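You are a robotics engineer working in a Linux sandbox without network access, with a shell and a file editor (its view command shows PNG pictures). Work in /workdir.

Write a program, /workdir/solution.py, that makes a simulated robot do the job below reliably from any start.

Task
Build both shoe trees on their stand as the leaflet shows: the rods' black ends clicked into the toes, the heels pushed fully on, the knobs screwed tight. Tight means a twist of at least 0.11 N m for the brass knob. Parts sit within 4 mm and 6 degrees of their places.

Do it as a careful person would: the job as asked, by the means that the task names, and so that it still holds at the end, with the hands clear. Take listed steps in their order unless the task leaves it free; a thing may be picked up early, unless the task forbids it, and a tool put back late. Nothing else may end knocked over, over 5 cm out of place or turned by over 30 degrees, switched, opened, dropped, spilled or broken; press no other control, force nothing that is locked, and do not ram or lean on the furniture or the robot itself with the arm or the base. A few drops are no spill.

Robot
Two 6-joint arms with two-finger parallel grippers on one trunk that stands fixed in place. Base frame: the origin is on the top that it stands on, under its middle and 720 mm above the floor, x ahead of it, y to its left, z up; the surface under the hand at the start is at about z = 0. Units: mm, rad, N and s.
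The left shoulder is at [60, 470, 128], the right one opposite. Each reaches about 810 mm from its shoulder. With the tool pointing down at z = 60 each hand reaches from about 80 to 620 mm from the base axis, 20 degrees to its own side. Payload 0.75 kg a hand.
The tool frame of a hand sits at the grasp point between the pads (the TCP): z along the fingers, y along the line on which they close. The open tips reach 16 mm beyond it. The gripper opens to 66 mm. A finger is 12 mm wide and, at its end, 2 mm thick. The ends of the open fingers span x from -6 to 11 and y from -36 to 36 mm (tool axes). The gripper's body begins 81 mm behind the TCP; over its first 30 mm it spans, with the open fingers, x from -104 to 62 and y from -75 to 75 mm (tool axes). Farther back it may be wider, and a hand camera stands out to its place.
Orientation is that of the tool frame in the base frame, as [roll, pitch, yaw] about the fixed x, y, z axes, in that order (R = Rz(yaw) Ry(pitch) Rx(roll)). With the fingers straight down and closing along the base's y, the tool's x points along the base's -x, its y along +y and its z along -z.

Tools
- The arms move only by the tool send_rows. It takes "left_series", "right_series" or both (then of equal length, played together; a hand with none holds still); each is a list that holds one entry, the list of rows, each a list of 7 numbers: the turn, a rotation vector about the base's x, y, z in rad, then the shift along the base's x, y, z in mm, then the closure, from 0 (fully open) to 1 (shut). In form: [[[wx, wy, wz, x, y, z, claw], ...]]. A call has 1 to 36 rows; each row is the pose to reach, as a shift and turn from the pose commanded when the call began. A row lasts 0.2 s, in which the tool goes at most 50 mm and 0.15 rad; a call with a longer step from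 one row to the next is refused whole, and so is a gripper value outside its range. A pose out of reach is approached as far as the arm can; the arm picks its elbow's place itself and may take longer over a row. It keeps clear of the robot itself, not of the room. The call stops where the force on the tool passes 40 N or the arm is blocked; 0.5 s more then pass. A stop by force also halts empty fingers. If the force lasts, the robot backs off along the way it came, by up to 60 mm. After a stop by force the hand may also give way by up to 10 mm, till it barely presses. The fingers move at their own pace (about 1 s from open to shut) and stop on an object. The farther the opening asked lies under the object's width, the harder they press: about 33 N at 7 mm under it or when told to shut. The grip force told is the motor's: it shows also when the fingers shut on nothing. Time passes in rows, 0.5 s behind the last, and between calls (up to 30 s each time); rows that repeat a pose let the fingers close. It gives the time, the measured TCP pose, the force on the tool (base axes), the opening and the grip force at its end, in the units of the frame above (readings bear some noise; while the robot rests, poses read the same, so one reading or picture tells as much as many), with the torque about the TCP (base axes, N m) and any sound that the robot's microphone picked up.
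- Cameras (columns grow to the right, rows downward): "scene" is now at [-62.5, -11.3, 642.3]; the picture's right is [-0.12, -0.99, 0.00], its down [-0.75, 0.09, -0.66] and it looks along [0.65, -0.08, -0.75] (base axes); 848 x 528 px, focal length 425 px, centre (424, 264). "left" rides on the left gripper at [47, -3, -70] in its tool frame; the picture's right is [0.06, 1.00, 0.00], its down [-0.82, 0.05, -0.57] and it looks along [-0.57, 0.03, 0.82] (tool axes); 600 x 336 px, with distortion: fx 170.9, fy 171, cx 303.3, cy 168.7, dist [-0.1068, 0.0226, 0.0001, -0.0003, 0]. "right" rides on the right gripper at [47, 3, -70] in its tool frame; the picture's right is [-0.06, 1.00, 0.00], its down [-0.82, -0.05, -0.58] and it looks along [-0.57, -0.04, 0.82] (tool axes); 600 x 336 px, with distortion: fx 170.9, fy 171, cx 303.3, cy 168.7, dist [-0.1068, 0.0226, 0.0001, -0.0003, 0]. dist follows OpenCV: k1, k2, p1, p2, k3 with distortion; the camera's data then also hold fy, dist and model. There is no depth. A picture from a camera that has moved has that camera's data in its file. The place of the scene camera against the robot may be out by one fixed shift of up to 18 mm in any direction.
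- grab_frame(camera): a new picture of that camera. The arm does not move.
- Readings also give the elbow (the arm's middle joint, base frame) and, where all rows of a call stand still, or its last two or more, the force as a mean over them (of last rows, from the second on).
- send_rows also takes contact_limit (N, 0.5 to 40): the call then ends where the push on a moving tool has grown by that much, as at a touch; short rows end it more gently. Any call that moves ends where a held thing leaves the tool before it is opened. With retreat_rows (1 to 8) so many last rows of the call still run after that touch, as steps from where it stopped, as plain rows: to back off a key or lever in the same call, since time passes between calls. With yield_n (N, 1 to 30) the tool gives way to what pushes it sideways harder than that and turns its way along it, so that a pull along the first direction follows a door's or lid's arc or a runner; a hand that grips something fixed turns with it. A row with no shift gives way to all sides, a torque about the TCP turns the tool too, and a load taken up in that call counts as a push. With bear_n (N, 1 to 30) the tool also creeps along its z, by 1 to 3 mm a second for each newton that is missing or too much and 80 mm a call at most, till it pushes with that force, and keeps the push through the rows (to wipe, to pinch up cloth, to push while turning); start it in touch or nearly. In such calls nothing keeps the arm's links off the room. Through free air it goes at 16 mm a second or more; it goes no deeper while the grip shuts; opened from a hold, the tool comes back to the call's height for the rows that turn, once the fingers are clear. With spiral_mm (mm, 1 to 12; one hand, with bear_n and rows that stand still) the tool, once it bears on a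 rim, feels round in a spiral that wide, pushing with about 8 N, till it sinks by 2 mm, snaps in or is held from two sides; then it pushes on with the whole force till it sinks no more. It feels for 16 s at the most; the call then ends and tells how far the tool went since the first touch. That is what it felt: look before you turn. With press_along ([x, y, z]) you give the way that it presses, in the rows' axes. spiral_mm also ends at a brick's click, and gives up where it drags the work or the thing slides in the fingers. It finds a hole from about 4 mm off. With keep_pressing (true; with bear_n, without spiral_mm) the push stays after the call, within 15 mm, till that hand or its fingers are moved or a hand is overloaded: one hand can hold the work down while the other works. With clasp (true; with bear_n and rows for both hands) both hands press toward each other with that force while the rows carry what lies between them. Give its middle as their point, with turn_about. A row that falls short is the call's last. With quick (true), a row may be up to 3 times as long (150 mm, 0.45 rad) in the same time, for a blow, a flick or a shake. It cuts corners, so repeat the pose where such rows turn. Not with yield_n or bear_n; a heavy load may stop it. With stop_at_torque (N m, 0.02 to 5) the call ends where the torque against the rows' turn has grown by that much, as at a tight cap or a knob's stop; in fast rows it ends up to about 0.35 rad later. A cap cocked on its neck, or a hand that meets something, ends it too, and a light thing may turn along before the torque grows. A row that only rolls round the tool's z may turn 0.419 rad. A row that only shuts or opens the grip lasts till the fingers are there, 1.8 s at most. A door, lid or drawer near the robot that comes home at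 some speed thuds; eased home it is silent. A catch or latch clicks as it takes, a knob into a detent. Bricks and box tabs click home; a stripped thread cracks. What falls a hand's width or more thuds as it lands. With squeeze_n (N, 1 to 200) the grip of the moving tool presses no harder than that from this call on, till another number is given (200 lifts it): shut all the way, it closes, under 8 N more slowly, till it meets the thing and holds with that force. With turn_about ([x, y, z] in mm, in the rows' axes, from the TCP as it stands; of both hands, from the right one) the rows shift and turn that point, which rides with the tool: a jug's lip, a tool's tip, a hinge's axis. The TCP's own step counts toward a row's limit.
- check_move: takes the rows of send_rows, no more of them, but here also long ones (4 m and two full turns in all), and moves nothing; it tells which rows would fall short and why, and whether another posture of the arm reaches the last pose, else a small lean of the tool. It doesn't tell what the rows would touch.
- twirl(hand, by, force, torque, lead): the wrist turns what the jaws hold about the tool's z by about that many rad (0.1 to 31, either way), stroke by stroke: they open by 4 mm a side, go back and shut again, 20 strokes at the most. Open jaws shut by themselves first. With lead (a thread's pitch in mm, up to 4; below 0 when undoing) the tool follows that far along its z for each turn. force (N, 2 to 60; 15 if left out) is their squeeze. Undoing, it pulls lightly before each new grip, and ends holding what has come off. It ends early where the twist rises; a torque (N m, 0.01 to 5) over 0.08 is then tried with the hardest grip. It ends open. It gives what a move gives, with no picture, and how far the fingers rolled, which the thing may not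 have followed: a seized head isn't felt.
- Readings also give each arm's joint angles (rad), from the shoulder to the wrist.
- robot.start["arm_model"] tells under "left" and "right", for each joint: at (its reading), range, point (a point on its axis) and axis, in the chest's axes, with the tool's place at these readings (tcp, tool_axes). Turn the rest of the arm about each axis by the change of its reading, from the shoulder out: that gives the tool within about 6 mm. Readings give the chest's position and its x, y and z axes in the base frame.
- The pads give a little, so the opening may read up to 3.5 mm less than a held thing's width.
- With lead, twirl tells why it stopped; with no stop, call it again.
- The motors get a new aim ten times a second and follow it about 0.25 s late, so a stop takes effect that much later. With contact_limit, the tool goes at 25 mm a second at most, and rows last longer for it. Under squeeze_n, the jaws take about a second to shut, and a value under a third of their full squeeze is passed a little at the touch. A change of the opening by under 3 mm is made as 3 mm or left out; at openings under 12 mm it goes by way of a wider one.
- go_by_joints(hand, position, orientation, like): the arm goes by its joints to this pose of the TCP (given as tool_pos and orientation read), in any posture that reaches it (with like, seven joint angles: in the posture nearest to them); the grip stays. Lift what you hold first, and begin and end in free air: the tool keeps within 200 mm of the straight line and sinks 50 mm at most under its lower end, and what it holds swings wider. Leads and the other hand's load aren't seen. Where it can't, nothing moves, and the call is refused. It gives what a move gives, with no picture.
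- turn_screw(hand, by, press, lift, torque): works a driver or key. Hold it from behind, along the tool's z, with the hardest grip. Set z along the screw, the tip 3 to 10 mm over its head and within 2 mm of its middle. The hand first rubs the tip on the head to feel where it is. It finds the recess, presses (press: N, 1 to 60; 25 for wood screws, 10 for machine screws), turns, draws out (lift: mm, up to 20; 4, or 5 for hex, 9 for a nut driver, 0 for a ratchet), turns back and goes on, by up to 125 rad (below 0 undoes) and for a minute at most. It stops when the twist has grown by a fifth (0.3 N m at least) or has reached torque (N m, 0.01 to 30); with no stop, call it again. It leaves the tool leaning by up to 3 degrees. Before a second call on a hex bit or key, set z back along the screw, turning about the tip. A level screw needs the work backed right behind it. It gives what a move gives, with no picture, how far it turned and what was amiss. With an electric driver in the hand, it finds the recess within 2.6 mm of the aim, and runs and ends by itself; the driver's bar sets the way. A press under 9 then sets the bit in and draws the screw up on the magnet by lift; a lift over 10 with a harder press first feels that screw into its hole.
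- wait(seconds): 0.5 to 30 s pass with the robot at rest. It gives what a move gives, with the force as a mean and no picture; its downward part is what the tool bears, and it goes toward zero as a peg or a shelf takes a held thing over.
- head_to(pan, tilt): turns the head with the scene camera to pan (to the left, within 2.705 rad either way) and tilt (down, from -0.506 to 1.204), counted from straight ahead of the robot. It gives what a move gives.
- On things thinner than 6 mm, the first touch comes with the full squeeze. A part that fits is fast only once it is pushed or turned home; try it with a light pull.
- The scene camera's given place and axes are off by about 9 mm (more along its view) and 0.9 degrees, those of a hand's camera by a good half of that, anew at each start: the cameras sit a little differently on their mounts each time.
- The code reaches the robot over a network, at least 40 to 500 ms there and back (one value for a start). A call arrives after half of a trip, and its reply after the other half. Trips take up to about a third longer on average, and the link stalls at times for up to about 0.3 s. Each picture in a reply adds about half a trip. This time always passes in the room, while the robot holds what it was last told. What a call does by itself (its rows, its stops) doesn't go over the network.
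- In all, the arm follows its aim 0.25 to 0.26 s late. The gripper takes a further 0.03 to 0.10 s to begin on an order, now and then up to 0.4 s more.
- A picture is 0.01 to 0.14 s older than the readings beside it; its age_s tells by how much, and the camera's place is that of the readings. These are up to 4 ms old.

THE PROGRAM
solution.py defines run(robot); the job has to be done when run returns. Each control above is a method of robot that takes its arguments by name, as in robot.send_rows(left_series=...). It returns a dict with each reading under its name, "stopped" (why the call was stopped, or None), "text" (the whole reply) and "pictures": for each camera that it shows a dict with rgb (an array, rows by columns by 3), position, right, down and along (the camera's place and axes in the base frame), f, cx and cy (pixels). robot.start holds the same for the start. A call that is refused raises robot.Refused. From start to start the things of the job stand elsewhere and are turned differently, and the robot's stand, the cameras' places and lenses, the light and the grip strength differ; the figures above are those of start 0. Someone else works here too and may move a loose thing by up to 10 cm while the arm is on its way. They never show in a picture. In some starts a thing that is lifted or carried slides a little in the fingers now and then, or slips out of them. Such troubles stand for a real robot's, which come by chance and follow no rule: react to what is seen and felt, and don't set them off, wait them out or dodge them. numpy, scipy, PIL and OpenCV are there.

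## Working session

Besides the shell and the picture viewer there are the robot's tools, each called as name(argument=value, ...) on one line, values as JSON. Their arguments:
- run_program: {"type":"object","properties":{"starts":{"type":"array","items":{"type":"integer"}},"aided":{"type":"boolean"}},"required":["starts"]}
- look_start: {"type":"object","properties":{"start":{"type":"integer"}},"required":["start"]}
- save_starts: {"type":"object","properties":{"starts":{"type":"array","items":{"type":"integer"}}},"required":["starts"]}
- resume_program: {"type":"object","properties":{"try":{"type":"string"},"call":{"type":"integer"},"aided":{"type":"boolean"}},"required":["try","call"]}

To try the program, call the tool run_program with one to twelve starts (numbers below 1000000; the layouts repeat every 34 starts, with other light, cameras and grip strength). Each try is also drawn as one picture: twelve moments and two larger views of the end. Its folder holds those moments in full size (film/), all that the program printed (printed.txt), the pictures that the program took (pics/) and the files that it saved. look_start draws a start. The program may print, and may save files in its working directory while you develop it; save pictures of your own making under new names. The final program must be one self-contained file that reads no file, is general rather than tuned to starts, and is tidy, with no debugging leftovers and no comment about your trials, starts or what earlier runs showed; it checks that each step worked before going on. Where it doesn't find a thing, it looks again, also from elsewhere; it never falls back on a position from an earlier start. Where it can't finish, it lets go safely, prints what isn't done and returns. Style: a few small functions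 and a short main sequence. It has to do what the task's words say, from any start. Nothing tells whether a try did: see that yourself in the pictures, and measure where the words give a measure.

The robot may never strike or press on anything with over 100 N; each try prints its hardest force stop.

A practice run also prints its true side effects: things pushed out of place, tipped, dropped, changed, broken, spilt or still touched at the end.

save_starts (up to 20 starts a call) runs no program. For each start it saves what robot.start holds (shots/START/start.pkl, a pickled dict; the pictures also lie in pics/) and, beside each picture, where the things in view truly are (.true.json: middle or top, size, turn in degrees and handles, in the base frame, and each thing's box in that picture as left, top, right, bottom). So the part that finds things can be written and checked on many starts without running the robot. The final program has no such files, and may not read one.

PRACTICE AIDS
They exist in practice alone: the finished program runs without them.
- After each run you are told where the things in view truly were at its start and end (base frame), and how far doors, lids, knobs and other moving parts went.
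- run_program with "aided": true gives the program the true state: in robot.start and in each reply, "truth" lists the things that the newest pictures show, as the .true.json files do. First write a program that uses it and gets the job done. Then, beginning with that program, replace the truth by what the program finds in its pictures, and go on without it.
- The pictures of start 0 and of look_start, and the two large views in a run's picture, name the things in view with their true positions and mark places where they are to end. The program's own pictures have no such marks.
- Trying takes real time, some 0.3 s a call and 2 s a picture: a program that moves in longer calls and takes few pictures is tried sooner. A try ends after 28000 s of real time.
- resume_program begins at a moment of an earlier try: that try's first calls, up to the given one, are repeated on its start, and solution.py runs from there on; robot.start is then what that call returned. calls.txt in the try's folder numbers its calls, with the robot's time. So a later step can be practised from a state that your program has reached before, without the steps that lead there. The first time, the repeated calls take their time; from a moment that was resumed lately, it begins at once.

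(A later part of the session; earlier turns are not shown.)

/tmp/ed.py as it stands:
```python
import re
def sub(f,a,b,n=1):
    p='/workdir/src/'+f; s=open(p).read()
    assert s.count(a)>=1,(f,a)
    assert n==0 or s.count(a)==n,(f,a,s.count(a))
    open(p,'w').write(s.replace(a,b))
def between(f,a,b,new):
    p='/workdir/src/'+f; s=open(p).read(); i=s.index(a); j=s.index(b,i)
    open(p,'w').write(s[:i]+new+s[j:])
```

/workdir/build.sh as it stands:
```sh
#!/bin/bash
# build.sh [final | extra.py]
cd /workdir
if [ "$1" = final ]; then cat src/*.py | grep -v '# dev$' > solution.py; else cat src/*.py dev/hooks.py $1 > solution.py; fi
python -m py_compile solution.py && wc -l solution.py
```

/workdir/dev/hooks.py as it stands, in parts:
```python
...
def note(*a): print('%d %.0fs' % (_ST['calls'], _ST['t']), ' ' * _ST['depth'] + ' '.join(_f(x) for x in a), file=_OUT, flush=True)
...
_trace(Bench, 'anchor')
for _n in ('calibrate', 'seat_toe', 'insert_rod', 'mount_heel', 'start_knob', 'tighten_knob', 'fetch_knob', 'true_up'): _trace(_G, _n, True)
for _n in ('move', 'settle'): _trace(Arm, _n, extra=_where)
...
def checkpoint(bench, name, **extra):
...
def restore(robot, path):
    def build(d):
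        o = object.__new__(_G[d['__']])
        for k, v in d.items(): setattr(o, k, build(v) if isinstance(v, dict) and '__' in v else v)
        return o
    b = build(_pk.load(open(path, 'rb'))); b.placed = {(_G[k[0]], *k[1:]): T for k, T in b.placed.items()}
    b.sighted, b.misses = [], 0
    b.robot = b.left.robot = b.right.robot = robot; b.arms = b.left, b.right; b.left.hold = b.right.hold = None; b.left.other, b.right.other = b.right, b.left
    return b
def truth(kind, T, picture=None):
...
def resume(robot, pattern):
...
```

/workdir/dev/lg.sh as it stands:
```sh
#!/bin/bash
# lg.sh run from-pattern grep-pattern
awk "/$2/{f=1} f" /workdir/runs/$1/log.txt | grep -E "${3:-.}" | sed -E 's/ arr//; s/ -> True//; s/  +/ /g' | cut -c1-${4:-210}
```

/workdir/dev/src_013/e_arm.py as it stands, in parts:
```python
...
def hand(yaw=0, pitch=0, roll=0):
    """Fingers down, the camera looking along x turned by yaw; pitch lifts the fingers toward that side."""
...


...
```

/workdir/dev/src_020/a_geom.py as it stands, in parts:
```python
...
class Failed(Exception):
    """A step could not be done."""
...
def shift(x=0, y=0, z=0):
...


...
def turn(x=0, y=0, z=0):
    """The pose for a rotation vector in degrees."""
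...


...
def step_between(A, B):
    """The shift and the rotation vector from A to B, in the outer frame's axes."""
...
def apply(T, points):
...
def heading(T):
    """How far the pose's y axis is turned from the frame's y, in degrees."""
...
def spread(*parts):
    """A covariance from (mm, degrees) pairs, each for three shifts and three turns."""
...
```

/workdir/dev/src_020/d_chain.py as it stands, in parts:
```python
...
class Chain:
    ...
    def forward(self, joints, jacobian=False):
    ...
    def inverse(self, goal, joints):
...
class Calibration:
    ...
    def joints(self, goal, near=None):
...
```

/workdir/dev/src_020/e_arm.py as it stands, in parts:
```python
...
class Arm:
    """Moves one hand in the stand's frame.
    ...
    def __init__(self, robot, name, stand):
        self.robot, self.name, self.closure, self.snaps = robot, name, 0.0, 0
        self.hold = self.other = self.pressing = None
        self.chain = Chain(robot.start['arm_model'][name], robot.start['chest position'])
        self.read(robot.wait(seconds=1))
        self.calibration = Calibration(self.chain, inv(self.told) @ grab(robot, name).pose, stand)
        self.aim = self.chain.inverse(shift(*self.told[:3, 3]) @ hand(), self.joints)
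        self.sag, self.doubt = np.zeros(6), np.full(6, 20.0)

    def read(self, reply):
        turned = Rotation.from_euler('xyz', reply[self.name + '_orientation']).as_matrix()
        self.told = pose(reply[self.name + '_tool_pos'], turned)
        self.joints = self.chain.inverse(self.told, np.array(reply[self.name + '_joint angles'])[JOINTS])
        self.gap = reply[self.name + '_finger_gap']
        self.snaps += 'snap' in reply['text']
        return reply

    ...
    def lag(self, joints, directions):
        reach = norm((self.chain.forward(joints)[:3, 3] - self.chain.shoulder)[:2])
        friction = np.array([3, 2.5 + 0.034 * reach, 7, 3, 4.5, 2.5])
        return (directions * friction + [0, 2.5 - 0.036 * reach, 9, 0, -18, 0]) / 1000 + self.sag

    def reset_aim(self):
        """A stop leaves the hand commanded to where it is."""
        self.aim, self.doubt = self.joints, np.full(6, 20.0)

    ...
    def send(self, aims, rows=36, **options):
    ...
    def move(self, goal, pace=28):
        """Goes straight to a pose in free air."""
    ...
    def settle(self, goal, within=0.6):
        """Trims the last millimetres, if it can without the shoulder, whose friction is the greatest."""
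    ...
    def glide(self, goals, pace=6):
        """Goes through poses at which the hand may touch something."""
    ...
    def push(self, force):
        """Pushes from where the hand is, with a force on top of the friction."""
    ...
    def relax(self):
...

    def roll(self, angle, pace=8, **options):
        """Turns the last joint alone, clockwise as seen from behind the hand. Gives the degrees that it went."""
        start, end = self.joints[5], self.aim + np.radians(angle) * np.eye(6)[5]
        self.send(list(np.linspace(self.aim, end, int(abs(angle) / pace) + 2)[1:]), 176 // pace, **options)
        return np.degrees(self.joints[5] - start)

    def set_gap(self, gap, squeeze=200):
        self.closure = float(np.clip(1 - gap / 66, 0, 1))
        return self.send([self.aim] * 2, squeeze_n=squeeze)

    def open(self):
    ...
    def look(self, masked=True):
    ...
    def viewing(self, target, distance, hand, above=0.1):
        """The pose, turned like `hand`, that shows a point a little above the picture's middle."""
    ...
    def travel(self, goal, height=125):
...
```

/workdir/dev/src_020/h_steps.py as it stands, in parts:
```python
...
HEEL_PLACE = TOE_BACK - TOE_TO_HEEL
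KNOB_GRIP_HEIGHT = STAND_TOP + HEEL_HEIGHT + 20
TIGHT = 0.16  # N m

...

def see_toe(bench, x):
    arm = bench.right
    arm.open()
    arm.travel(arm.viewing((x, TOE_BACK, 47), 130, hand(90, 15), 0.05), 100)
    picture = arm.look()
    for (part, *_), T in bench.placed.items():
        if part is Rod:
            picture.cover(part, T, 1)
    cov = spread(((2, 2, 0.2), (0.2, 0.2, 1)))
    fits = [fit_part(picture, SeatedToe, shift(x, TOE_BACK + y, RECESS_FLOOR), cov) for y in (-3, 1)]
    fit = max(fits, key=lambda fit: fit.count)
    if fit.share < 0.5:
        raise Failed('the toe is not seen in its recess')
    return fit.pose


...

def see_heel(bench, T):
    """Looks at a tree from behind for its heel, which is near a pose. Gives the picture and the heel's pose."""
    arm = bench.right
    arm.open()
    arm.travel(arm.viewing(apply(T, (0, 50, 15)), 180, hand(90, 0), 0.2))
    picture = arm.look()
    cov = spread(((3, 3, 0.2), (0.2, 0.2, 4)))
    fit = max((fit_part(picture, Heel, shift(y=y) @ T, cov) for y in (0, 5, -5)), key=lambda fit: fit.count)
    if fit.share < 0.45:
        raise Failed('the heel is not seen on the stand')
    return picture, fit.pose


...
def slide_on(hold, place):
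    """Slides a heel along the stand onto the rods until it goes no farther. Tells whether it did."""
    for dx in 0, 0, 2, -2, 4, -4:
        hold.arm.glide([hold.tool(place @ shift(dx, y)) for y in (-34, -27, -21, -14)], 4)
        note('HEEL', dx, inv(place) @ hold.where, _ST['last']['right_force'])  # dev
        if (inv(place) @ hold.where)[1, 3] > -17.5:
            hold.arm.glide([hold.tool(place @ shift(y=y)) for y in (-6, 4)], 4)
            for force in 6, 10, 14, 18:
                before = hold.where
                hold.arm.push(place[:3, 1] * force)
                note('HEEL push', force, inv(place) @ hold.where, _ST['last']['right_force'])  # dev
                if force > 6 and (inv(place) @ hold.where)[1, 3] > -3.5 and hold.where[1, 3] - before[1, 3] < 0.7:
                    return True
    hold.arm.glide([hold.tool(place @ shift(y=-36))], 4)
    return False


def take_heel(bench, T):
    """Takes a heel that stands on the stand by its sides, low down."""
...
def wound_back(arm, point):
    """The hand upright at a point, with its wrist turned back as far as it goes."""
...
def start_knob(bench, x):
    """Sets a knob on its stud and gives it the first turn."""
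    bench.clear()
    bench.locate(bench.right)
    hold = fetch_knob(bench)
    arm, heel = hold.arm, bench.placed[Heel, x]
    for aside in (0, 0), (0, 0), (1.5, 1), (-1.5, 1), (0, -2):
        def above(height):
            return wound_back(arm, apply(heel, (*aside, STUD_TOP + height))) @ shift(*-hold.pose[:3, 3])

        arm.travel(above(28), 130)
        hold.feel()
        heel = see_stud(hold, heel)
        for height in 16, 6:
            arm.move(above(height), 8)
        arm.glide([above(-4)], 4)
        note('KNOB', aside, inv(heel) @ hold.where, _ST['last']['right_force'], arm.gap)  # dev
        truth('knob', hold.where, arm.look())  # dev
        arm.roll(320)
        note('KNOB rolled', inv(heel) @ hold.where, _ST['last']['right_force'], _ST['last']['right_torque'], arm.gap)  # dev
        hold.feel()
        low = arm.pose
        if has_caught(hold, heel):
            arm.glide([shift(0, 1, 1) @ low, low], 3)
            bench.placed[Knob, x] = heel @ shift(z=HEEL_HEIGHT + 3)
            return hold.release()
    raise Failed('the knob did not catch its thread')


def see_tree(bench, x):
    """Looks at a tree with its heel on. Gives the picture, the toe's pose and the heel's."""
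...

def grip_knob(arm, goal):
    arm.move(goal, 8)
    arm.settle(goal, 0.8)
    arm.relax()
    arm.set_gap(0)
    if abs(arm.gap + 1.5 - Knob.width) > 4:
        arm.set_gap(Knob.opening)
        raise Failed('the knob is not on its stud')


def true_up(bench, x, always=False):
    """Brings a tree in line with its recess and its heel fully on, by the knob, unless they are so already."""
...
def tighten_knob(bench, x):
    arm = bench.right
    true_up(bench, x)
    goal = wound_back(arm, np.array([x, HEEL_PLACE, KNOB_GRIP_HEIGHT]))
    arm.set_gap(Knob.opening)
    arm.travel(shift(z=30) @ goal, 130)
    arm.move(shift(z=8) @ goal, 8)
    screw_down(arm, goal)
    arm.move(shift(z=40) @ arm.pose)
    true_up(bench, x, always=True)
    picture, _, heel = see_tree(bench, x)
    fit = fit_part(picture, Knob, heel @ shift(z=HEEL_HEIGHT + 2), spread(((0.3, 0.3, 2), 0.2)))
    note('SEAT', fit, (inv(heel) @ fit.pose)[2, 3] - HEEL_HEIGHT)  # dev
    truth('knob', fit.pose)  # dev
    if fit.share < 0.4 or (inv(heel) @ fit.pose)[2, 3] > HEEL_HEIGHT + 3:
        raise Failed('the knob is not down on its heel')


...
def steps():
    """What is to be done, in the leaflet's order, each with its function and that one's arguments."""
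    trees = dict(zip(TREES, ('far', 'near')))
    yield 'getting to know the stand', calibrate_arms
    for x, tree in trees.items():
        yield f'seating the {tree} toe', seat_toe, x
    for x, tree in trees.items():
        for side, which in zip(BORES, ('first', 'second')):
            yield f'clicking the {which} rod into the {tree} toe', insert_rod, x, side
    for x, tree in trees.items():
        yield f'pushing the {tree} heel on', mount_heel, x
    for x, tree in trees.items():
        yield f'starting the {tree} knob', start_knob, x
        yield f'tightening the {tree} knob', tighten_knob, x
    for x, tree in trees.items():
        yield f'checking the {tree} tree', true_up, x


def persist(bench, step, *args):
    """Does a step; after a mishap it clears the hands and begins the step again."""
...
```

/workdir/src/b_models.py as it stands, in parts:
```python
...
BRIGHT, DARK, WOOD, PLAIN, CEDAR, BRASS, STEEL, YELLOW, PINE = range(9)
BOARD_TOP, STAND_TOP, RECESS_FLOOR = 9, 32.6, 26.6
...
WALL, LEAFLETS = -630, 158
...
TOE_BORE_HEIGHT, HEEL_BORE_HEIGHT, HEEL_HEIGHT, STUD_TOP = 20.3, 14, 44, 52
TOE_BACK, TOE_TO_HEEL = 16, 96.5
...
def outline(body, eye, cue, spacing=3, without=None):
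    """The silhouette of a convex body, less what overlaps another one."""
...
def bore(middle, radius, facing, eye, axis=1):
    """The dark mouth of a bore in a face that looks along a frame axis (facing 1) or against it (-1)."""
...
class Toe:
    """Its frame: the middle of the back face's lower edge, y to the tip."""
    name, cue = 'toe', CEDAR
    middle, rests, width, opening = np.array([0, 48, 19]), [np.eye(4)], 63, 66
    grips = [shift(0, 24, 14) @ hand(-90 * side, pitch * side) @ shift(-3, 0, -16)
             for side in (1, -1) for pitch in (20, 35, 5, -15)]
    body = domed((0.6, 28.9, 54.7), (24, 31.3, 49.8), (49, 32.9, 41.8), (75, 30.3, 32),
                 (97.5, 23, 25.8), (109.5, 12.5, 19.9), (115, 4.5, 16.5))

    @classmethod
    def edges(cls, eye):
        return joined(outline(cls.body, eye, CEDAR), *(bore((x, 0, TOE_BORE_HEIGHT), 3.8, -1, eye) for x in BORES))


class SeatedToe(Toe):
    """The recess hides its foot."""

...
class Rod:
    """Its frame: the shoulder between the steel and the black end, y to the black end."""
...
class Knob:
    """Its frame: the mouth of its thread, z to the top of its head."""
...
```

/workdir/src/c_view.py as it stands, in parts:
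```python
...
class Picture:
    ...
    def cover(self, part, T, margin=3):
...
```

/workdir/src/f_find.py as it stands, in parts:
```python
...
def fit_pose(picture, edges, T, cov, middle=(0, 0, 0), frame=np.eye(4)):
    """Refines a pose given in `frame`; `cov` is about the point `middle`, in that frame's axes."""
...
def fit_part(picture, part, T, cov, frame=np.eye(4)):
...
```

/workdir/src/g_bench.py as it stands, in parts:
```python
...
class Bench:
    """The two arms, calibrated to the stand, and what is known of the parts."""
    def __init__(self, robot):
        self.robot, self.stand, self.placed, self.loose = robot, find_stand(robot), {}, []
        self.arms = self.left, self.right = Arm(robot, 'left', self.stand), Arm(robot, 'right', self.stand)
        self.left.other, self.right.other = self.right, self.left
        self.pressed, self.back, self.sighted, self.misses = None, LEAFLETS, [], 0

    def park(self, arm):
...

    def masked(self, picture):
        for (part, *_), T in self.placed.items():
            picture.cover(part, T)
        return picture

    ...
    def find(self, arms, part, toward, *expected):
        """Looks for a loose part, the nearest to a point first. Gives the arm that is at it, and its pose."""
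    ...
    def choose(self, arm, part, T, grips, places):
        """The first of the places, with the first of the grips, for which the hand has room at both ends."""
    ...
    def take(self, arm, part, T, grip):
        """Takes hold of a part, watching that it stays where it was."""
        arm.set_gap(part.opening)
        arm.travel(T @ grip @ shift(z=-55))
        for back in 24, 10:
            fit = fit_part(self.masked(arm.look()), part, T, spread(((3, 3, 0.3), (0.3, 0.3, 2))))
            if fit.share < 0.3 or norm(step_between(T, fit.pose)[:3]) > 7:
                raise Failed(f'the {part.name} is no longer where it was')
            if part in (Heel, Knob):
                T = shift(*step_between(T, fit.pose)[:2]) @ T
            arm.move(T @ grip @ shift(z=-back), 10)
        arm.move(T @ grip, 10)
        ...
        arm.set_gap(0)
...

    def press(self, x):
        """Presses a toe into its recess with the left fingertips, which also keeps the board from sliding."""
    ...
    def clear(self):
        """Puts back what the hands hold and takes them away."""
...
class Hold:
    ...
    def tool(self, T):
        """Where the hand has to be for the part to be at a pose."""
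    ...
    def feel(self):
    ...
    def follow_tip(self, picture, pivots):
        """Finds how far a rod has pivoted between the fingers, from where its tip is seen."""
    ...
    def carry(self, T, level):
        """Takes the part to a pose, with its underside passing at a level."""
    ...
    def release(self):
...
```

```bash
cd /workdir; cat > /tmp/e2.py <<'E'
exec(open('/tmp/ed.py').read())
B,C,E_,F,G,H='b_models.py','c_view.py','e_arm.py','f_find.py','g_bench.py','h_steps.py'
sub(E_,"self.robot, self.name, self.closure, self.snaps = robot, name, 0.0, 0","self.robot, self.name, self.closure, self.snapped = robot, name, 0.0, False")
sub(E_,"""        self.aim = self.chain.inverse(shift(*self.told[:3, 3]) @ hand(), self.joints)
        self.sag, self.doubt = np.zeros(6), np.full(6, 20.0)
""","""        self.fix_aim()
""")
sub(E_,"self.snaps += 'snap' in reply['text']","self.snapped |= 'snap' in reply['text']")
sub(E_,"[0, 2.5 - 0.036 * reach, 9, 0, -18, 0]","[0, 2.5 - 0.045 * reach, 0, 0, 0, 0]")
sub(E_,"""    def reset_aim(self):
        \"\"\"A stop leaves the hand commanded to where it is.\"\"\"
""","""    def fix_aim(self):
        \"\"\"Commands the present pose outright, in free air, so that the aim is known exactly.\"\"\"
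        self.sag, self.doubt = np.zeros(6), np.full(6, 20.0)
        aim = self.joints + self.lag(self.joints, 0)
        T = self.chain.forward(aim)
        self.read(self.robot.go_by_joints(hand=self.name, position=T[:3, 3].tolist(), like=np.insert(aim, 2, 0).tolist(),
                                          orientation=Rotation.from_matrix(T[:3, :3]).as_euler('xyz').tolist()))
        self.aim = aim

    def reset_aim(self):
        \"\"\"A stop leaves the hand commanded to about where it is.\"\"\"
""")
between(E_,"    def roll(self","    def set_gap",'''    def roll(self, angle, pace=8, **options):
        """Turns the last joint alone, clockwise as seen from behind the hand."""
        aims = np.linspace(self.aim, self.aim + np.radians(angle) * np.eye(6)[5], abs(angle) // pace + 2)
        return self.send(list(aims[1:]), 176 // pace, **options)

''')
sub(G,"self.pressed, self.back, self.sighted, self.misses = None, LEAFLETS, [], 0",
      "self.pressed, self.back, self.sighted, self.misses = None, LEAFLETS, [], 0\n        self.knack = np.array([0.7, 0, -0.5])")
sub(G,"""    def masked(self, picture):
        for (part, *_), T in self.placed.items():
            picture.cover(part, T)
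""","""    def masked(self, picture, spared=None):
        for (part, *_), T in self.placed.items():
            if part is not spared:
                picture.cover(part, T)
""")
sub(G,"fit = fit_part(self.masked(arm.look()), part, T, spread(((3, 3, 0.3), (0.3, 0.3, 2))))","fit = fit_part(self.masked(arm.look(), part), part, T, spread(((3, 3, 0.3), (0.3, 0.3, 2))))")
sub(B,'''    @classmethod
    def tip_edges(cls, eye):
''','''    @classmethod
    def steel_edges(cls, eye):
        return outline(cls.steel, eye, STEEL, 2)

    @classmethod
    def tip_edges(cls, eye):
''')
between(H,"def see_toe(","def see_heel(",'''def see_bore(bench, x, side):
    """Looks at a seated toe. Gives the pose of a bore, rolled toward the hand, and whether a rod is in it."""
    arm = bench.right
    arm.open()
    arm.travel(arm.viewing((x, TOE_BACK, 47), 130, hand(90, 15), 0.05), 100)
    picture = arm.look()
    for (part, *_), T in bench.placed.items():
        if part is Rod:
            picture.cover(part, T, 1)
    cov = spread(((2, 2, 0.2), (0.2, 0.2, 1)))
    fits = [fit_part(picture, SeatedToe, shift(x, TOE_BACK + y, RECESS_FLOOR), cov) for y in (-3, 1)]
    toe = max(fits, key=lambda fit: fit.count)
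    if toe.share < 0.5:
        raise Failed('the toe is not seen in its recess')
    place = toe.pose @ shift(side, 0, TOE_BORE_HEIGHT) @ turn(y=-25)
    rod = fit_pose(picture, Rod.steel_edges, place, spread(((0.7, 0.1, 0.5), (1.5, 0.1, 1.5))))
    note('ROD', rod)  # dev
    return place, rod.share > 0.45


def peck(hold, place, aside):
    """Aims a rod's tip at the bore by sight and feels whether it goes in."""
    arm = hold.arm
    for y in -58, -48:
        arm.move(hold.tool(shift(y=y) @ place), 8)
    picture = arm.look()
    hold.follow_tip(picture, (0, -3, 3, -6, 6))
    mouth = fit_pose(picture, lambda eye: bore(np.zeros(3), 3.6, -1, eye), place, spread(((2, 0.1, 2), 0.01)))
    note('mouth', mouth)  # dev
    truth('rod', hold.where, picture)  # dev
    place = shift(*aside) @ (mouth.pose if mouth.share > 0.7 else place)
    for y in -36, -26:
        arm.move(hold.tool(shift(y=y) @ place), 8)
    note('tip at', apply(inv(place) @ hold.where, (0, 20, 0)))  # dev
    for y, least in (-15, -17.5), (-9, -12.5), (0, -4.5):
        arm.glide([hold.tool(shift(y=y) @ place)], 4)
        note('TIP', np.array(aside), apply(inv(place) @ hold.where, (0, 20, 0)), _ST['last']['right_force'])  # dev
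        if (inv(place) @ hold.where)[1, 3] < least:
            arm.glide([hold.tool(shift(y=-36) @ place)], 8)
            return False
    return True


def insert_rod(bench, place):
    """Puts a rod's black end into a bore, trying round the aim that worked last."""
    arm, T = bench.find([bench.right], Rod, (place[0, 3], -200, 0))
    hold = bench.take(arm, Rod, T, bench.choose(arm, Rod, T, Rod.grips, [T])[0])
    arm.snapped = False
    around = 1.5 * np.array([(0, 0, 0), (1, 0, 0), (-1, 0, 0), (0, 0, 1), (0, 0, -1),
                             (0, 0, 0), (1, 0, 1), (-1, 0, -1), (1, 0, -1), (-1, 0, 1)])
    for asides in np.split(bench.knack + around, 2):
        hold.carry(shift(0, -62, 18) @ place, 55)
        hold.follow_tip(arm.look(), range(-15, 16, 3))
        for aside in asides:
            if peck(hold, place, aside):
                bench.knack = 0.7 * aside + 0.3 * bench.knack
                return hold.release()
    raise Failed('the rod did not go into the toe')


def click_home(arm, place):
    """Pushes ever harder with the shut fingers on the end of a rod that is in its bore, till it clicks."""
    touch = place @ shift(y=-96) @ hand(90, 19) @ shift(4, 0, -8)
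    arm.set_gap(0)
    arm.travel(shift(0, -24, 20) @ touch, 100)
    for y in -20, -9:
        arm.move(shift(y=y) @ touch, 8)
    arm.glide([shift(y=2) @ touch], 4)
    for force in 8, 12, 15, 18, 21, 24, 26:
        note('before', force, step_between(touch, arm.pose)[:3], _ST['last']['right_force'])  # dev
        if not arm.snapped:
            arm.push(place[:3, 1] * force)
    arm.relax()
    arm.glide([shift(y=-12) @ touch])
    if not arm.snapped:
        raise Failed('the rod did not click into the toe')


def fit_rod(bench, x, side):
    bench.press(x)
    place, filled = see_bore(bench, x, side)
    if not filled:
        insert_rod(bench, place)
        place, filled = see_bore(bench, x, side)
    if not filled:
        raise Failed('the rod did not stay in the toe')
    if not bench.right.snapped:
        click_home(bench.right, place)
    bench.placed[Rod, x, side] = place


''')
sub(H,"rod into the {tree} toe', insert_rod, x, side","rod into the {tree} toe', fit_rod, x, side")
sub(H,"for y in (-34, -27, -21, -14)], 4)","for y in (-37, -30, -24, -17)], 4)")
sub(H,"[1, 3] > -17.5:\n            hold.arm.glide([hold.tool(place @ shift(y=y)) for y in (-6, 4)], 4)","[1, 3] > -20.5:\n            hold.arm.glide([hold.tool(place @ shift(y=y)) for y in (-8, 2)], 4)")
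sub(H,"[1, 3] > -3.5 and hold.where","[1, 3] > -4 and hold.where")
sub(H,"hold.arm.glide([hold.tool(place @ shift(y=-36))], 4)","hold.arm.glide([hold.tool(place @ shift(y=-39))], 4)")
sub(H,"for aside in (0, 0), (0, 0), (1.5, 1), (-1.5, 1), (0, -2):","for aside in (0, 0), (0, 0), (2, 0), (-2, 0), (0, 2), (0, -2):")
sub(H,"""        arm.travel(above(28), 130)
        hold.feel()
""","""        arm.travel(above(28), 130)
        arm.fix_aim()
        arm.move(above(24), 8)
        hold.feel()
""")
sub(H,"for height in 16, 6:","for height in 14, 6:")
sub(H,"arm.roll(320)","arm.roll(STROKE)")
sub(H,"TIGHT = 0.16  # N m","STROKE = 320  # degrees\nTIGHT = 0.16  # N m")
between(H,"def grip_knob(","    picture, _, heel = see_tree(bench, x)\n    fit = fit_part(picture, Knob",'''def true_up(bench, x, within=2):
    """Brings a tree in line with its recess and its heel fully on, unless they are within so many mm of that."""
    place = shift(x, HEEL_PLACE, STAND_TOP)
    for within in within, 2, 2.5, 3.3:
        _, toe, heel = see_tree(bench, x)
        aside, short = abs(heel[0, 3] - x), -TOE_TO_HEEL - (inv(toe) @ heel)[1, 3]
        note('TREE', toe, heel, aside, short)  # dev
        truth('heel', heel)  # dev
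        if max(aside, short, abs(heading(heel)) / 2) < within:
            return
        hold = take_heel(bench, heel)
        hold.arm.glide([hold.tool(shift(y=y) @ place) for y in (heel[1, 3] - HEEL_PLACE, 3)], 3)
        note('TRUED', hold.where, _ST['last']['right_force'])  # dev
        bench.placed[Heel, x] = place
        hold.release()
    raise Failed('the tree does not stay in line with its heel fully on')


def grip_knob(arm, goal):
    arm.move(goal, 8)
    arm.settle(goal, 0.8)
    arm.relax()
    arm.set_gap(0)
    if abs(arm.gap + 1.5 - Knob.width) > 4:
        arm.set_gap(Knob.opening)
        raise Failed('the knob is not on its stud')


def screw_down(arm, goal):
    """Turns a knob stroke by stroke till the torque stops it. Gives the degrees that it went."""
    arm.set_gap(Knob.opening)
    arm.travel(shift(z=34) @ goal, 130)
    arm.fix_aim()
    for z in 24, 8:
        arm.move(shift(z=z) @ goal, 8)
    for strokes in range(12):
        grip_knob(arm, goal)
        start = arm.joints[5]
        stopped = arm.roll(STROKE, 5, stop_at_torque=TIGHT)['stopped']
        turned = strokes * STROKE + np.degrees(arm.joints[5] - start)
        note('STROKE', turned, step_between(goal, arm.pose)[:3], _ST['last']['right_force'], str(_ST['last']['right_torque']), arm.gap)  # dev
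        arm.set_gap(40)
        if stopped:
            arm.move(shift(z=35) @ arm.pose)
            return turned
        arm.roll(-STROKE)
    raise Failed('the knob does not come tight')


def tighten_knob(bench, x):
    """Screws a knob down till a fresh grip moves it no farther at the tightening torque."""
    true_up(bench, x, 3)
    goal = wound_back(bench.right, np.array([x, HEEL_PLACE, KNOB_GRIP_HEIGHT]))
    if not any(screw_down(bench.right, goal) < 30 for _ in range(5)):
        raise Failed('the knob does not stay tight')
    true_up(bench, x, 0)
''')
E
python /tmp/e2.py; sed -i "s/'seat_toe', 'insert_rod',/'seat_toe', 'fit_rod', 'insert_rod',/; s/    b.sighted, b.misses = \[\], 0/    b.sighted, b.misses = [], 0; b.left.snapped = b.right.snapped = False; vars(b).setdefault('knack', np.array([.7, 0, -.5]))/" dev/hooks.py; sed -n '/^def slide_on/,/^def plan_knob/p' src/h_steps.py; ./build.sh; for s in 1 2 16; do dev/lg.sh 020_start$s "CHECKPOINT 8" "HEEL|TRUTH heel" 130 | head -7; done
```

```text
def slide_on(hold, place):
    """Slides a heel along the stand onto the rods until it goes no farther. Tells whether it did."""
    for dx in 0, 0, 2, -2, 4, -4:
        hold.arm.glide([hold.tool(place @ shift(dx, y)) for y in (-37, -30, -24, -17)], 4)
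        note('HEEL', dx, inv(place) @ hold.where, _ST['last']['right_force'])  # dev
        if (inv(place) @ hold.where)[1, 3] > -20.5:
            hold.arm.glide([hold.tool(place @ shift(y=y)) for y in (-8, 2)], 4)
            for force in 6, 10, 14, 18:
                before = hold.where
                hold.arm.push(place[:3, 1] * force)
                note('HEEL push', force, inv(place) @ hold.where, _ST['last']['right_force'])  # dev
                if force > 6 and (inv(place) @ hold.where)[1, 3] > -4 and hold.where[1, 3] - before[1, 3] < 0.7:
                    return True
    hold.arm.glide([hold.tool(place @ shift(y=-39))], 4)
    return False


def take_heel(bench, T):
    """Takes a heel that stands on the stand by its sides, low down."""
    bench.loose = []
    hold = bench.take(bench.right, Heel, T, shift(0, 10, 12) @ hand(90, 25) @ shift(-3, 0, -16))
    hold.origin = None
    return hold


def mount_heel(bench, x):
    behind = shift(x, -118, STAND_TOP)
    bench.press(x)
    arm, T = bench.find([bench.right], Heel, spot_of(Heel, behind))
    if outside(T[:3, 3], [(x - 8, -128, 28), (x + 8, -75, 37)]) > 0 or norm(step_between(T, behind)[3:]) > 0.2:
        bench.take(arm, Heel, T, bench.choose(arm, Heel, T, Heel.grips, [behind])[0]).put_down(behind, 72)
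        T = behind
    picture, T = see_heel(bench, T)
    place = fit_rodded_toe(picture, x, T) @ shift(0, -TOE_TO_HEEL, STAND_TOP - RECESS_FLOOR + 0.3)
    hold = take_heel(bench, T)
    if not slide_on(hold, place):
        raise Failed('the heel did not go onto the rods')
    hold.release()
    picture, T = see_heel(bench, place)
    truth('heel', T, picture)  # dev
    if (inv(place) @ T)[1, 3] < -4:
        raise Failed('the heel is not fully on')
    bench.placed[Heel, x] = T


def plan_knob(bench, arm, T):
1827 solution.py
350 754s HEEL 0 <1.1 -20.2 -0.3 | h0.5 z(-0.1 0.5 +)> [-14.00 -16.10 2.80]
354 761s HEEL 0 <1.1 -20.1 -0.3 | h0.4 z(-0.1 0.4 +)> [-11.00 -15.00 3.90]
358 768s HEEL 2 <2.9 -21.2 -0.3 | h0.5 z(-0.2 0.6 +)> [-14.60 -20.20 3.00]
362 775s HEEL -2 <-1.3 -20.7 -0.4 | h0.1 z(-0.2 0.6 +)> [-15.60 -20.90 4.90]
366 782s HEEL 4 <4.9 -21.3 -0.1 | h0.7 z(-0.2 0.8 +)> [-15.70 -20.40 4.60]
370 790s HEEL -4 <-2.8 -20.9 -0.6 | h0.3 z(-0.1 0.5 +)> [-15.00 -19.90 2.80]
412 882s HEEL 0 <1.5 -19.6 -0.1 | h0.6 z(-0.1 0.4 +)> [-13.70 -17.10 1.90]
539 1141s HEEL 0 <0.4 -15.9 -2.0 | h0.0 z(0.0 0.5 +)> [-11.40 -9.40 -1.00]
542 1147s HEEL push 6 <1.2 3.3 -2.2 | h0.3 z(0.1 -0.1 +)> [-12.90 -14.70 2.70]
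543 1149s HEEL push 10 <1.3 3.6 -2.2 | h0.3 z(0.1 0.0 +)> [-11.80 -20.30 1.10]
549 1161s TRUTH heel true [ 53. -82. 58.] mine-true [-1.6 -0.1 0.6] yaw -89.00 tilt 0 stand [341.0, -26.0, 29.0] -90.00 <51.4 -82.
624 1308s HEEL 0 <0.9 -15.4 -1.0 | h-0.6 z(0.1 0.1 +)> [-6.60 -11.80 1.70]
627 1314s HEEL push 6 <0.9 2.7 -0.9 | h-0.4 z(0.3 0.0 +)> [-7.20 -15.00 3.20]
628 1316s HEEL push 10 <1.1 2.7 -0.8 | h-0.5 z(0.4 0.2 +)> [-10.60 -23.80 1.80]
399 838s HEEL 0 <2.1 -20.0 -0.0 | h0.1 z(-0.0 0.4 +)> [-14.60 -17.10 3.00]
403 846s HEEL 0 <2.4 -20.0 -0.0 | h0.1 z(-0.0 0.4 +)> [-13.40 -17.10 2.80]
407 853s HEEL 2 <5.1 -20.0 -0.0 | h0.3 z(-0.3 0.5 +)> [-14.10 -17.50 3.10]
411 861s HEEL -2 <-0.7 -15.7 -0.1 | h-0.1 z(-0.2 -0.0 +)> [-10.00 -11.00 2.30]
414 866s HEEL push 6 <1.4 4.1 -0.2 | h0.5 z(-0.0 0.1 +)> [-11.90 -16.70 3.30]
415 868s HEEL push 10 <2.0 4.4 -0.1 | h0.7 z(0.1 0.3 +)> [-12.70 -21.80 2.70]
421 880s TRUTH heel true [ 52. -82. 58.] mine-true [-0.8 1.9 0.6] yaw -89.00 tilt 0 stand [342.0, -26.0, 29.0] -90.00 <51.2 -80.1 
```

```bash
cd /workdir; for s in 1 16 27 11 5; do echo "== $s"; dev/lg.sh 020_start$s "CHECKPOINT 8" "HEEL -?[0-9]|RoddedToe|mount_heel|MISHAP" 230 | sed -E 's/fit_part (pic[0-9]+) RoddedToe <[^>]*>/\1/' | awk '/mount_heel -> /{n++} n<2' | cut -c1-150| head -14; done
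```

```text
== 1
290 632s > mount_heel 50
336 732s pic78 -> Fit(0.80 n182 <49.5 14.1 26.6 | h1.2 z(-0.0 -0.0 +)> [-1.5 -1. 0. 0. -0. 1.2])
350 754s HEEL 0 <1.1 -20.2 -0.3 | h0.5 z(-0.1 0.5 +)> [-14.00 -16.10 2.80]
354 761s HEEL 0 <1.1 -20.1 -0.3 | h0.4 z(-0.1 0.4 +)> [-11.00 -15.00 3.90]
358 768s HEEL 2 <2.9 -21.2 -0.3 | h0.5 z(-0.2 0.6 +)> [-14.60 -20.20 3.00]
362 775s HEEL -2 <-1.3 -20.7 -0.4 | h0.1 z(-0.2 0.6 +)> [-15.60 -20.90 4.90]
366 782s HEEL 4 <4.9 -21.3 -0.1 | h0.7 z(-0.2 0.8 +)> [-15.70 -20.40 4.60]
370 790s HEEL -4 <-2.8 -20.9 -0.6 | h0.3 z(-0.1 0.5 +)> [-15.00 -19.90 2.80]
371 792s MISHAP the heel did not go onto the rods
381 824s > mount_heel 50
397 859s pic85 -> Fit(0.83 n192 <50.2 13.4 26.6 | h0.4 z(0.0 -0.0 +)> [-0.2 -1.6 -0. 0. 0. 0.4])
412 882s HEEL 0 <1.5 -19.6 -0.1 | h0.6 z(-0.1 0.4 +)> [-13.70 -17.10 1.90]
416 889s HEEL 0 <-0.2 -14.6 -0.4 | h0.3 z(-0.3 0.1 +)> [-10.60 -9.90 0.10]
426 908s mount_heel -> None
== 16
334 696s > mount_heel 50
384 815s pic86 -> Fit(0.77 n176 <48.4 15.0 26.6 | h0.5 z(-0.0 -0.1 +)> [-2. -0. 0. 0.1 -0. 0.5])
399 838s HEEL 0 <2.1 -20.0 -0.0 | h0.1 z(-0.0 0.4 +)> [-14.60 -17.10 3.00]
403 846s HEEL 0 <2.4 -20.0 -0.0 | h0.1 z(-0.0 0.4 +)> [-13.40 -17.10 2.80]
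407 853s HEEL 2 <5.1 -20.0 -0.0 | h0.3 z(-0.3 0.5 +)> [-14.10 -17.50 3.10]
411 861s HEEL -2 <-0.7 -15.7 -0.1 | h-0.1 z(-0.2 -0.0 +)> [-10.00 -11.00 2.30]
421 880s mount_heel -> None
421 880s > mount_heel -50
464 985s pic98 -> Fit(0.76 n177 <-50.4 14.4 26.6 | h0.8 z(-0.0 -0.1 +)> [-1.1 -0.7 0. 0.1 -0. 0.8])
478 1008s HEEL 0 <0.4 -21.2 -0.7 | h0.8 z(-0.2 0.7 +)> [-13.50 -26.20 5.50]
482 1015s HEEL 0 <-0.3 -21.2 -0.8 | h0.4 z(-0.2 0.9 +)> [-12.00 -24.40 5.90]
486 1022s HEEL 2 <1.1 -13.5 -0.1 | h-0.1 z(-0.1 0.1 +)> [-8.60 -9.90 -0.90]
== 27
395 854s > mount_heel 50
443 967s pic99 -> Fit(0.79 n178 <49.2 13.7 26.5 | h1.0 z(0.0 -0.0 +)> [-1.6 -1.4 -0. 0. 0. 1. ])
458 994s HEEL 0 <-1.0 -16.3 -0.2 | h0.2 z(0.3 0.3 +)> [-10.60 -11.40 3.20]
468 1013s mount_heel -> None
468 1013s > mount_heel -50
512 1114s pic111 -> Fit(0.74 n178 <-50.9 17.1 26.6 | h0.9 z(-0.0 -0.0 +)> [-1.6 2.1 0. 0. -0. 0.9])
527 1141s HEEL 0 <1.3 -18.7 -0.6 | h-0.2 z(-0.1 0.4 +)> [-5.50 -11.50 2.10]
531 1148s HEEL 0 <0.8 -15.5 -0.4 | h-0.1 z(-0.4 -0.1 +)> [-6.90 -12.10 2.70]
== 11
424 856s > mount_heel 50
469 949s pic105 -> Fit(0.76 n174 <48.7 15.4 26.6 | h0.2 z(0.0 -0.0 +)> [-1.5 0.4 0. 0. 0. 0.2])
483 971s HEEL 0 <-0.2 -17.3 -0.4 | h0.2 z(0.4 0.2 +)> [-8.90 -10.70 1.80]
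493 989s mount_heel -> None
493 989s > mount_heel -50
542 1110s pic117 -> Fit(0.73 n172 <-51.8 16.0 26.6 | h0.6 z(-0.0 -0.0 +)> [-2.3 1. 0. 0. -0. 0.6])
556 1132s HEEL 0 <1.3 -14.5 -0.5 | h0.0 z(-0.1 0.0 +)> [-7.60 -9.50 0.20]
== 5
428 1019s > mount_heel 50
476 1148s pic104 -> Fit(0.83 n192 <48.8 13.8 26.6 | h0.5 z(0.0 -0.0 +)> [-1.7 -1.2 -0. 0. 0. 0.5])
491 1175s HEEL 0 <2.1 -20.9 -0.5 | h-0.1 z(-0.0 0.6 +)> [-15.90 -20.50 3.20]
495 1183s HEEL 0 <0.4 -19.6 -0.4 | h0.1 z(-0.0 0.6 +)> [-15.30 -18.80 2.60]
499 1192s HEEL 2 <2.6 -20.9 -0.5 | h0.4 z(-0.1 0.6 +)> [-17.40 -21.20 2.40]
503 1200s HEEL -2 <-1.1 -16.8 -0.5 | h-0.2 z(0.1 0.1 +)> [-12.30 -14.10 0.70]
513 1221s mount_heel -> None
513 1221s > mount_heel -50
558 1331s pic116 -> Fit(0.82 n187 <-50.9 14.5 26.6 | h1.1 z(-0.0 -0.0 +)> [-1.9 -0.6 0. 0. -0. 1.1])
572 1358s HEEL 0 <-0.7 -14.2 -0.7 | h0.3 z(0.1 0.2 +)> [-8.40 -13.30 1.20]
```

```bash
cd /workdir; python - <<'E'
exec(open('/tmp/ed.py').read())
sub('h_steps.py',"for dx in 0, 0, 2, -2, 4, -4:","for dx in 0, -1, 1, -2, 2, -0.5, 0.5, -3, 3, -1.5, 1.5:")
E
cat > dev/go.py <<'E'
def dev_run(robot):
    if robot.start['time'] > 1:
        bench, path = resume(robot, '*/cp_*.pkl')
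        left = int(path.split('cp_')[1][:-4]); todo = list(steps())[-left:]; count = COUNT[1]
    else:
        bench, todo, count = Bench(robot), list(steps()), COUNT[0]
    for _ in range(min(count, len(todo))):
        persist(bench, *todo[0][1:])
        todo.pop(0)
        checkpoint(bench, str(len(todo)))
    bench.clear()
COUNT = 5, 1
E
./build.sh dev/go.py
```

```text
1839 solution.py
```

resume_program(try="020_start5", call=717, aided=true)

```text
start 5: the program ran to its end; ended at 2094 s after 130 calls; force stops 0; side effects: none; picture: runs/022_start5/film.png
truly, at the start (base frame, mm): cedar toe piece middle [288.0, 282.0, 35.0], turned -5.0 degrees; cedar heel piece middle [213.0, -298.0, 35.0], turned 92.0 degrees; cedar toe piece middle [402.0, 282.0, 35.0], turned 5.0 degrees; cedar heel piece middle [348.0, -443.0, 26.0], turned 151.0 degrees; steel rod middle [271.0, -217.0, 23.0], turned 0.0 degrees; steel rod middle [321.0, -217.0, 23.0], turned 0.0 degrees; brass knob middle [186.0, 332.0, 11.0], turned -88.0 degrees; steel rod middle [371.0, -217.0, 23.0], turned 0.0 degrees; steel rod middle [421.0, -217.0, 23.0], turned 0.0 degrees; brass knob middle [468.0, 415.0, 20.0], turned -33.0 degrees; shoe tree stand middle [345.0, 25.0, 29.0], turned -90.0 degrees; grey work board middle [345.0, 25.0, 12.0], turned -90.0 degrees; yellow football shirt middle [627.0, 35.0, 35.0], its own corners (two of the hem, then the upper outer ends) [[546.0, 39.0, 2.0], [622.0, 58.0, 1.0], [643.0, -63.0, 1.0], [566.0, 108.0, 3.0]], the middle of its top edge [719.0, -18.0, 2.0], 17% lying open; leaflet middle [616.0, 398.0, 133.0], turned -90.0 degrees; leaflet middle [619.0, -360.0, 133.0], turned -90.0 degrees
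truly, at the end (base frame, mm): cedar toe piece middle [288.0, 95.0, 52.0], turned 2.0 degrees; cedar heel piece middle [391.0, -58.0, 58.0], turned -90.0 degrees; cedar toe piece middle [390.0, 96.0, 52.0], turned 0.0 degrees; cedar heel piece middle [293.0, -59.0, 58.0], turned -88.0 degrees; steel rod middle [306.0, 1.0, 46.0], turned 1.0 degrees; steel rod middle [276.0, 0.0, 46.0], turned 1.0 degrees; brass knob middle [391.0, -58.0, 87.0], turned 135.0 degrees; steel rod middle [405.0, 2.0, 46.0], turned 0.0 degrees; steel rod middle [375.0, 2.0, 46.0], turned 0.0 degrees; brass knob middle [463.0, 414.0, 20.0], turned -33.0 degrees; shoe tree stand middle [339.0, 23.0, 29.0], turned -90.0 degrees; grey work board middle [340.0, 24.0, 12.0], turned -90.0 degrees; leaflet middle [619.0, -360.0, 133.0], turned -90.0 degrees; leaflet middle [616.0, 398.0, 133.0], turned -90.0 degrees
```

```bash
cd /workdir; ls runs | tail -2; dev/lg.sh 022_start5 RESUMED "STROKE|TREE|TRUED|TRUTH|SEAT|MISHAP|!|Error|line" 200
```

```text
021_start5
022_start5
8 1768s TREE <49.8 13.6 26.6 | h1.4 z(-0.0 -0.0 +)> <51.0 -84.1 32.4 | h-0.9 z(-0.0 -0.1 +)> 0.95 1.19
8 1768s TRUTH heel true [ 52. -84. 58.] mine-true [-1.1 -0.2 0.4] yaw -90.00 tilt 0 stand [339.0, 23.0, 29.0] -90.00 <51.0 -84.1 32.4 | h-0.9 z(-0.0 -0.1 +)>
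23 1810s STROKE 319.35 [ 0.1 -0.1 2.3] [1.40 1.10 -0.60] [-0.17, -0.07, 0.08] 20.40
31 1842s STROKE 639.81 [-1.2 0.1 2.1] [-9.20 -9.30 0.50] [0.19, -0.23, 0.07] 21.20
47 1884s STROKE 959.51 [0. 1.7 1.3] [8.50 11.00 2.60] [-0.2, 0.23, 0.02] 21.60
57 1919s STROKE 1279.34 [ 0. -0.5 0.6] [-7.60 -8.80 0.40] [0.15, -0.09, 0.07] 21.80
66 1952s STROKE 1599.33 [-0.7 -0.9 -1.1] [-12.70 -15.40 -0.10] [0.23, -0.21, 0.09] 21.60
79 1988s STROKE 1850.49 [-1. -0.2 1. ] [-5.10 -7.50 -4.90] [0.35, -0.18, -0.01] 21.60
95 2025s STROKE 7.25 [0.5 0.6 0.5] [-4.80 -6.50 -0.40] [0.33, -0.14, -0.02] 21.60
103 2041s TREE <48.8 14.2 26.6 | h-0.5 z(-0.0 -0.0 +)> <46.8 -82.9 32.1 | h-2.6 z(-0.0 -0.0 +)> 3.19 0.61
103 2041s TRUTH heel true [ 48. -83. 58.] mine-true [-1.2 0.1 0.1] yaw -93.00 tilt 0 stand [339.0, 23.0, 29.0] -90.00 <46.8 -82.9 32.1 | h-2.6 z(-0.0 -0.0 +)>
115 2065s TRUED <50.2 -80.5 32.3 | h0.2 z(0.4 0.5 +)> [-15.00 -17.30 0.20]
124 2081s TREE <50.1 14.7 26.6 | h0.9 z(-0.0 -0.1 +)> <50.9 -81.5 32.3 | h0.4 z(0.0 0.1 +)> 0.88 -0.29
124 2081s TRUTH heel true [ 52. -81. 58.] mine-true [-1.1 -0.5 0.3] yaw -90.00 tilt 0 stand [339.0, 23.0, 29.0] -90.00 <50.9 -81.5 32.3 | h0.4 z(0.0 0.1 +)>
129 2088s SEAT Fit(0.80 n40 <50.8 -81.7 72.8 | h0.0 z(0.0 0.1 +)> [ 0.1 -0.3 -5.3 0. -0. -0. ]) -3.30
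129 2088s TRUTH knob true [ 52. -81. 87.] mine-true [-1.1 -0.7 -3.2] yaw 135.00 tilt 0 stand [339.0, 23.0, 29.0] -90.00 <50.8 -81.7 72.8 | h0.0 z(0.0 0.1 +)>
```

run_program(starts=[3,28], aided=true)

```text
start 3: the program ran to its end; ended at 534 s after 257 calls; force stops 0; side effects: none; picture: runs/023_start3/film.png
truly, at the start (base frame, mm): cedar toe piece middle [288.0, 232.0, 35.0], turned -5.0 degrees; cedar heel piece middle [329.0, -439.0, 35.0], turned -34.0 degrees; cedar toe piece middle [402.0, 232.0, 35.0], turned 5.0 degrees; cedar heel piece middle [190.0, -315.0, 34.0], turned -52.0 degrees; steel rod middle [271.0, -267.0, 23.0], turned 0.0 degrees; steel rod middle [321.0, -267.0, 23.0], turned 0.0 degrees; brass knob middle [452.0, 384.0, 20.0], turned 151.0 degrees; steel rod middle [371.0, -267.0, 23.0], turned 0.0 degrees; steel rod middle [421.0, -267.0, 23.0], turned 0.0 degrees; brass knob middle [472.0, 192.0, 20.0], turned 44.0 degrees; shoe tree stand middle [345.0, -25.0, 29.0], turned -90.0 degrees; grey work board middle [345.0, -25.0, 12.0], turned -90.0 degrees; yellow football shirt middle [627.0, -15.0, 35.0], its own corners (two of the hem, then the upper outer ends) [[546.0, -11.0, 2.0], [622.0, 8.0, 1.0], [643.0, -113.0, 1.0], [566.0, 58.0, 3.0]], the middle of its top edge [719.0, -68.0, 2.0], 17% lying open; leaflet middle [615.0, 344.0, 133.0], turned -88.0 degrees
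truly, at the end (base frame, mm): cedar toe piece middle [294.0, 47.0, 52.0], turned 0.0 degrees; cedar heel piece middle [329.0, -440.0, 35.0], turned -34.0 degrees; cedar toe piece middle [394.0, 46.0, 52.0], turned 1.0 degrees; cedar heel piece middle [189.0, -315.0, 33.0], turned -52.0 degrees; steel rod middle [270.0, -268.0, 23.0], turned 0.0 degrees; steel rod middle [320.0, -268.0, 23.0], turned 0.0 degrees; brass knob middle [452.0, 383.0, 20.0], turned 151.0 degrees; steel rod middle [381.0, -49.0, 46.0], turned 1.0 degrees; steel rod middle [411.0, -48.0, 46.0], turned 1.0 degrees; brass knob middle [472.0, 191.0, 20.0], turned 44.0 degrees; shoe tree stand middle [344.0, -27.0, 29.0], turned -90.0 degrees; grey work board middle [344.0, -26.0, 12.0], turned -90.0 degrees; leaflet middle [615.0, 344.0, 133.0], turned -88.0 degrees; leaflet middle [619.0, -410.0, 133.0], turned -90.0 degrees

start 28: the program ran to its end; ended at 515 s after 242 calls; force stops 0; side effects: none; picture: runs/023_start28/film.png
truly, at the start (base frame, mm): cedar toe piece middle [288.0, 282.0, 35.0], turned -5.0 degrees; cedar heel piece middle [290.0, -368.0, 35.0], turned 164.0 degrees; cedar toe piece middle [402.0, 282.0, 35.0], turned 5.0 degrees; cedar heel piece middle [176.0, -227.0, 31.0], turned 92.0 degrees; steel rod middle [271.0, -217.0, 23.0], turned 0.0 degrees; steel rod middle [321.0, -217.0, 23.0], turned 0.0 degrees; brass knob middle [241.0, 481.0, 11.0], turned 13.0 degrees; steel rod middle [371.0, -217.0, 23.0], turned 0.0 degrees; steel rod middle [421.0, -217.0, 23.0], turned 0.0 degrees; brass knob middle [211.0, 327.0, 20.0], turned 65.0 degrees; shoe tree stand middle [345.0, 25.0, 29.0], turned -90.0 degrees; grey work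 board middle [345.0, 25.0, 12.0], turned -90.0 degrees; yellow football shirt middle [627.0, 35.0, 35.0], its own corners (two of the hem, then the upper outer ends) [[546.0, 39.0, 2.0], [622.0, 58.0, 1.0], [643.0, -63.0, 1.0], [566.0, 108.0, 3.0]], the middle of its top edge [719.0, -18.0, 2.0], 17% lying open; leaflet middle [619.0, -360.0, 133.0], turned -90.0 degrees; leaflet middle [616.0, 380.0, 133.0], turned -90.0 degrees
truly, at the end (base frame, mm): cedar toe piece middle [293.0, 96.0, 52.0], turned 0.0 degrees; cedar heel piece middle [289.0, -369.0, 35.0], turned 164.0 degrees; cedar toe piece middle [393.0, 96.0, 52.0], turned 1.0 degrees; cedar heel piece middle [175.0, -228.0, 31.0], turned 91.0 degrees; steel rod middle [270.0, -218.0, 23.0], turned 0.0 degrees; steel rod middle [320.0, -218.0, 23.0], turned 0.0 degrees; brass knob middle [241.0, 481.0, 11.0], turned 13.0 degrees; steel rod middle [380.0, 1.0, 46.0], turned 1.0 degrees; steel rod middle [410.0, 1.0, 46.0], turned 1.0 degrees; brass knob middle [210.0, 326.0, 20.0], turned 65.0 degrees; shoe tree stand middle [343.0, 23.0, 29.0], turned -90.0 degrees; grey work board middle [344.0, 24.0, 12.0], turned -90.0 degrees; leaflet middle [619.0, -360.0, 133.0], turned -90.0 degrees; leaflet middle [616.0, 380.0, 133.0], turned -90.0 degrees
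```

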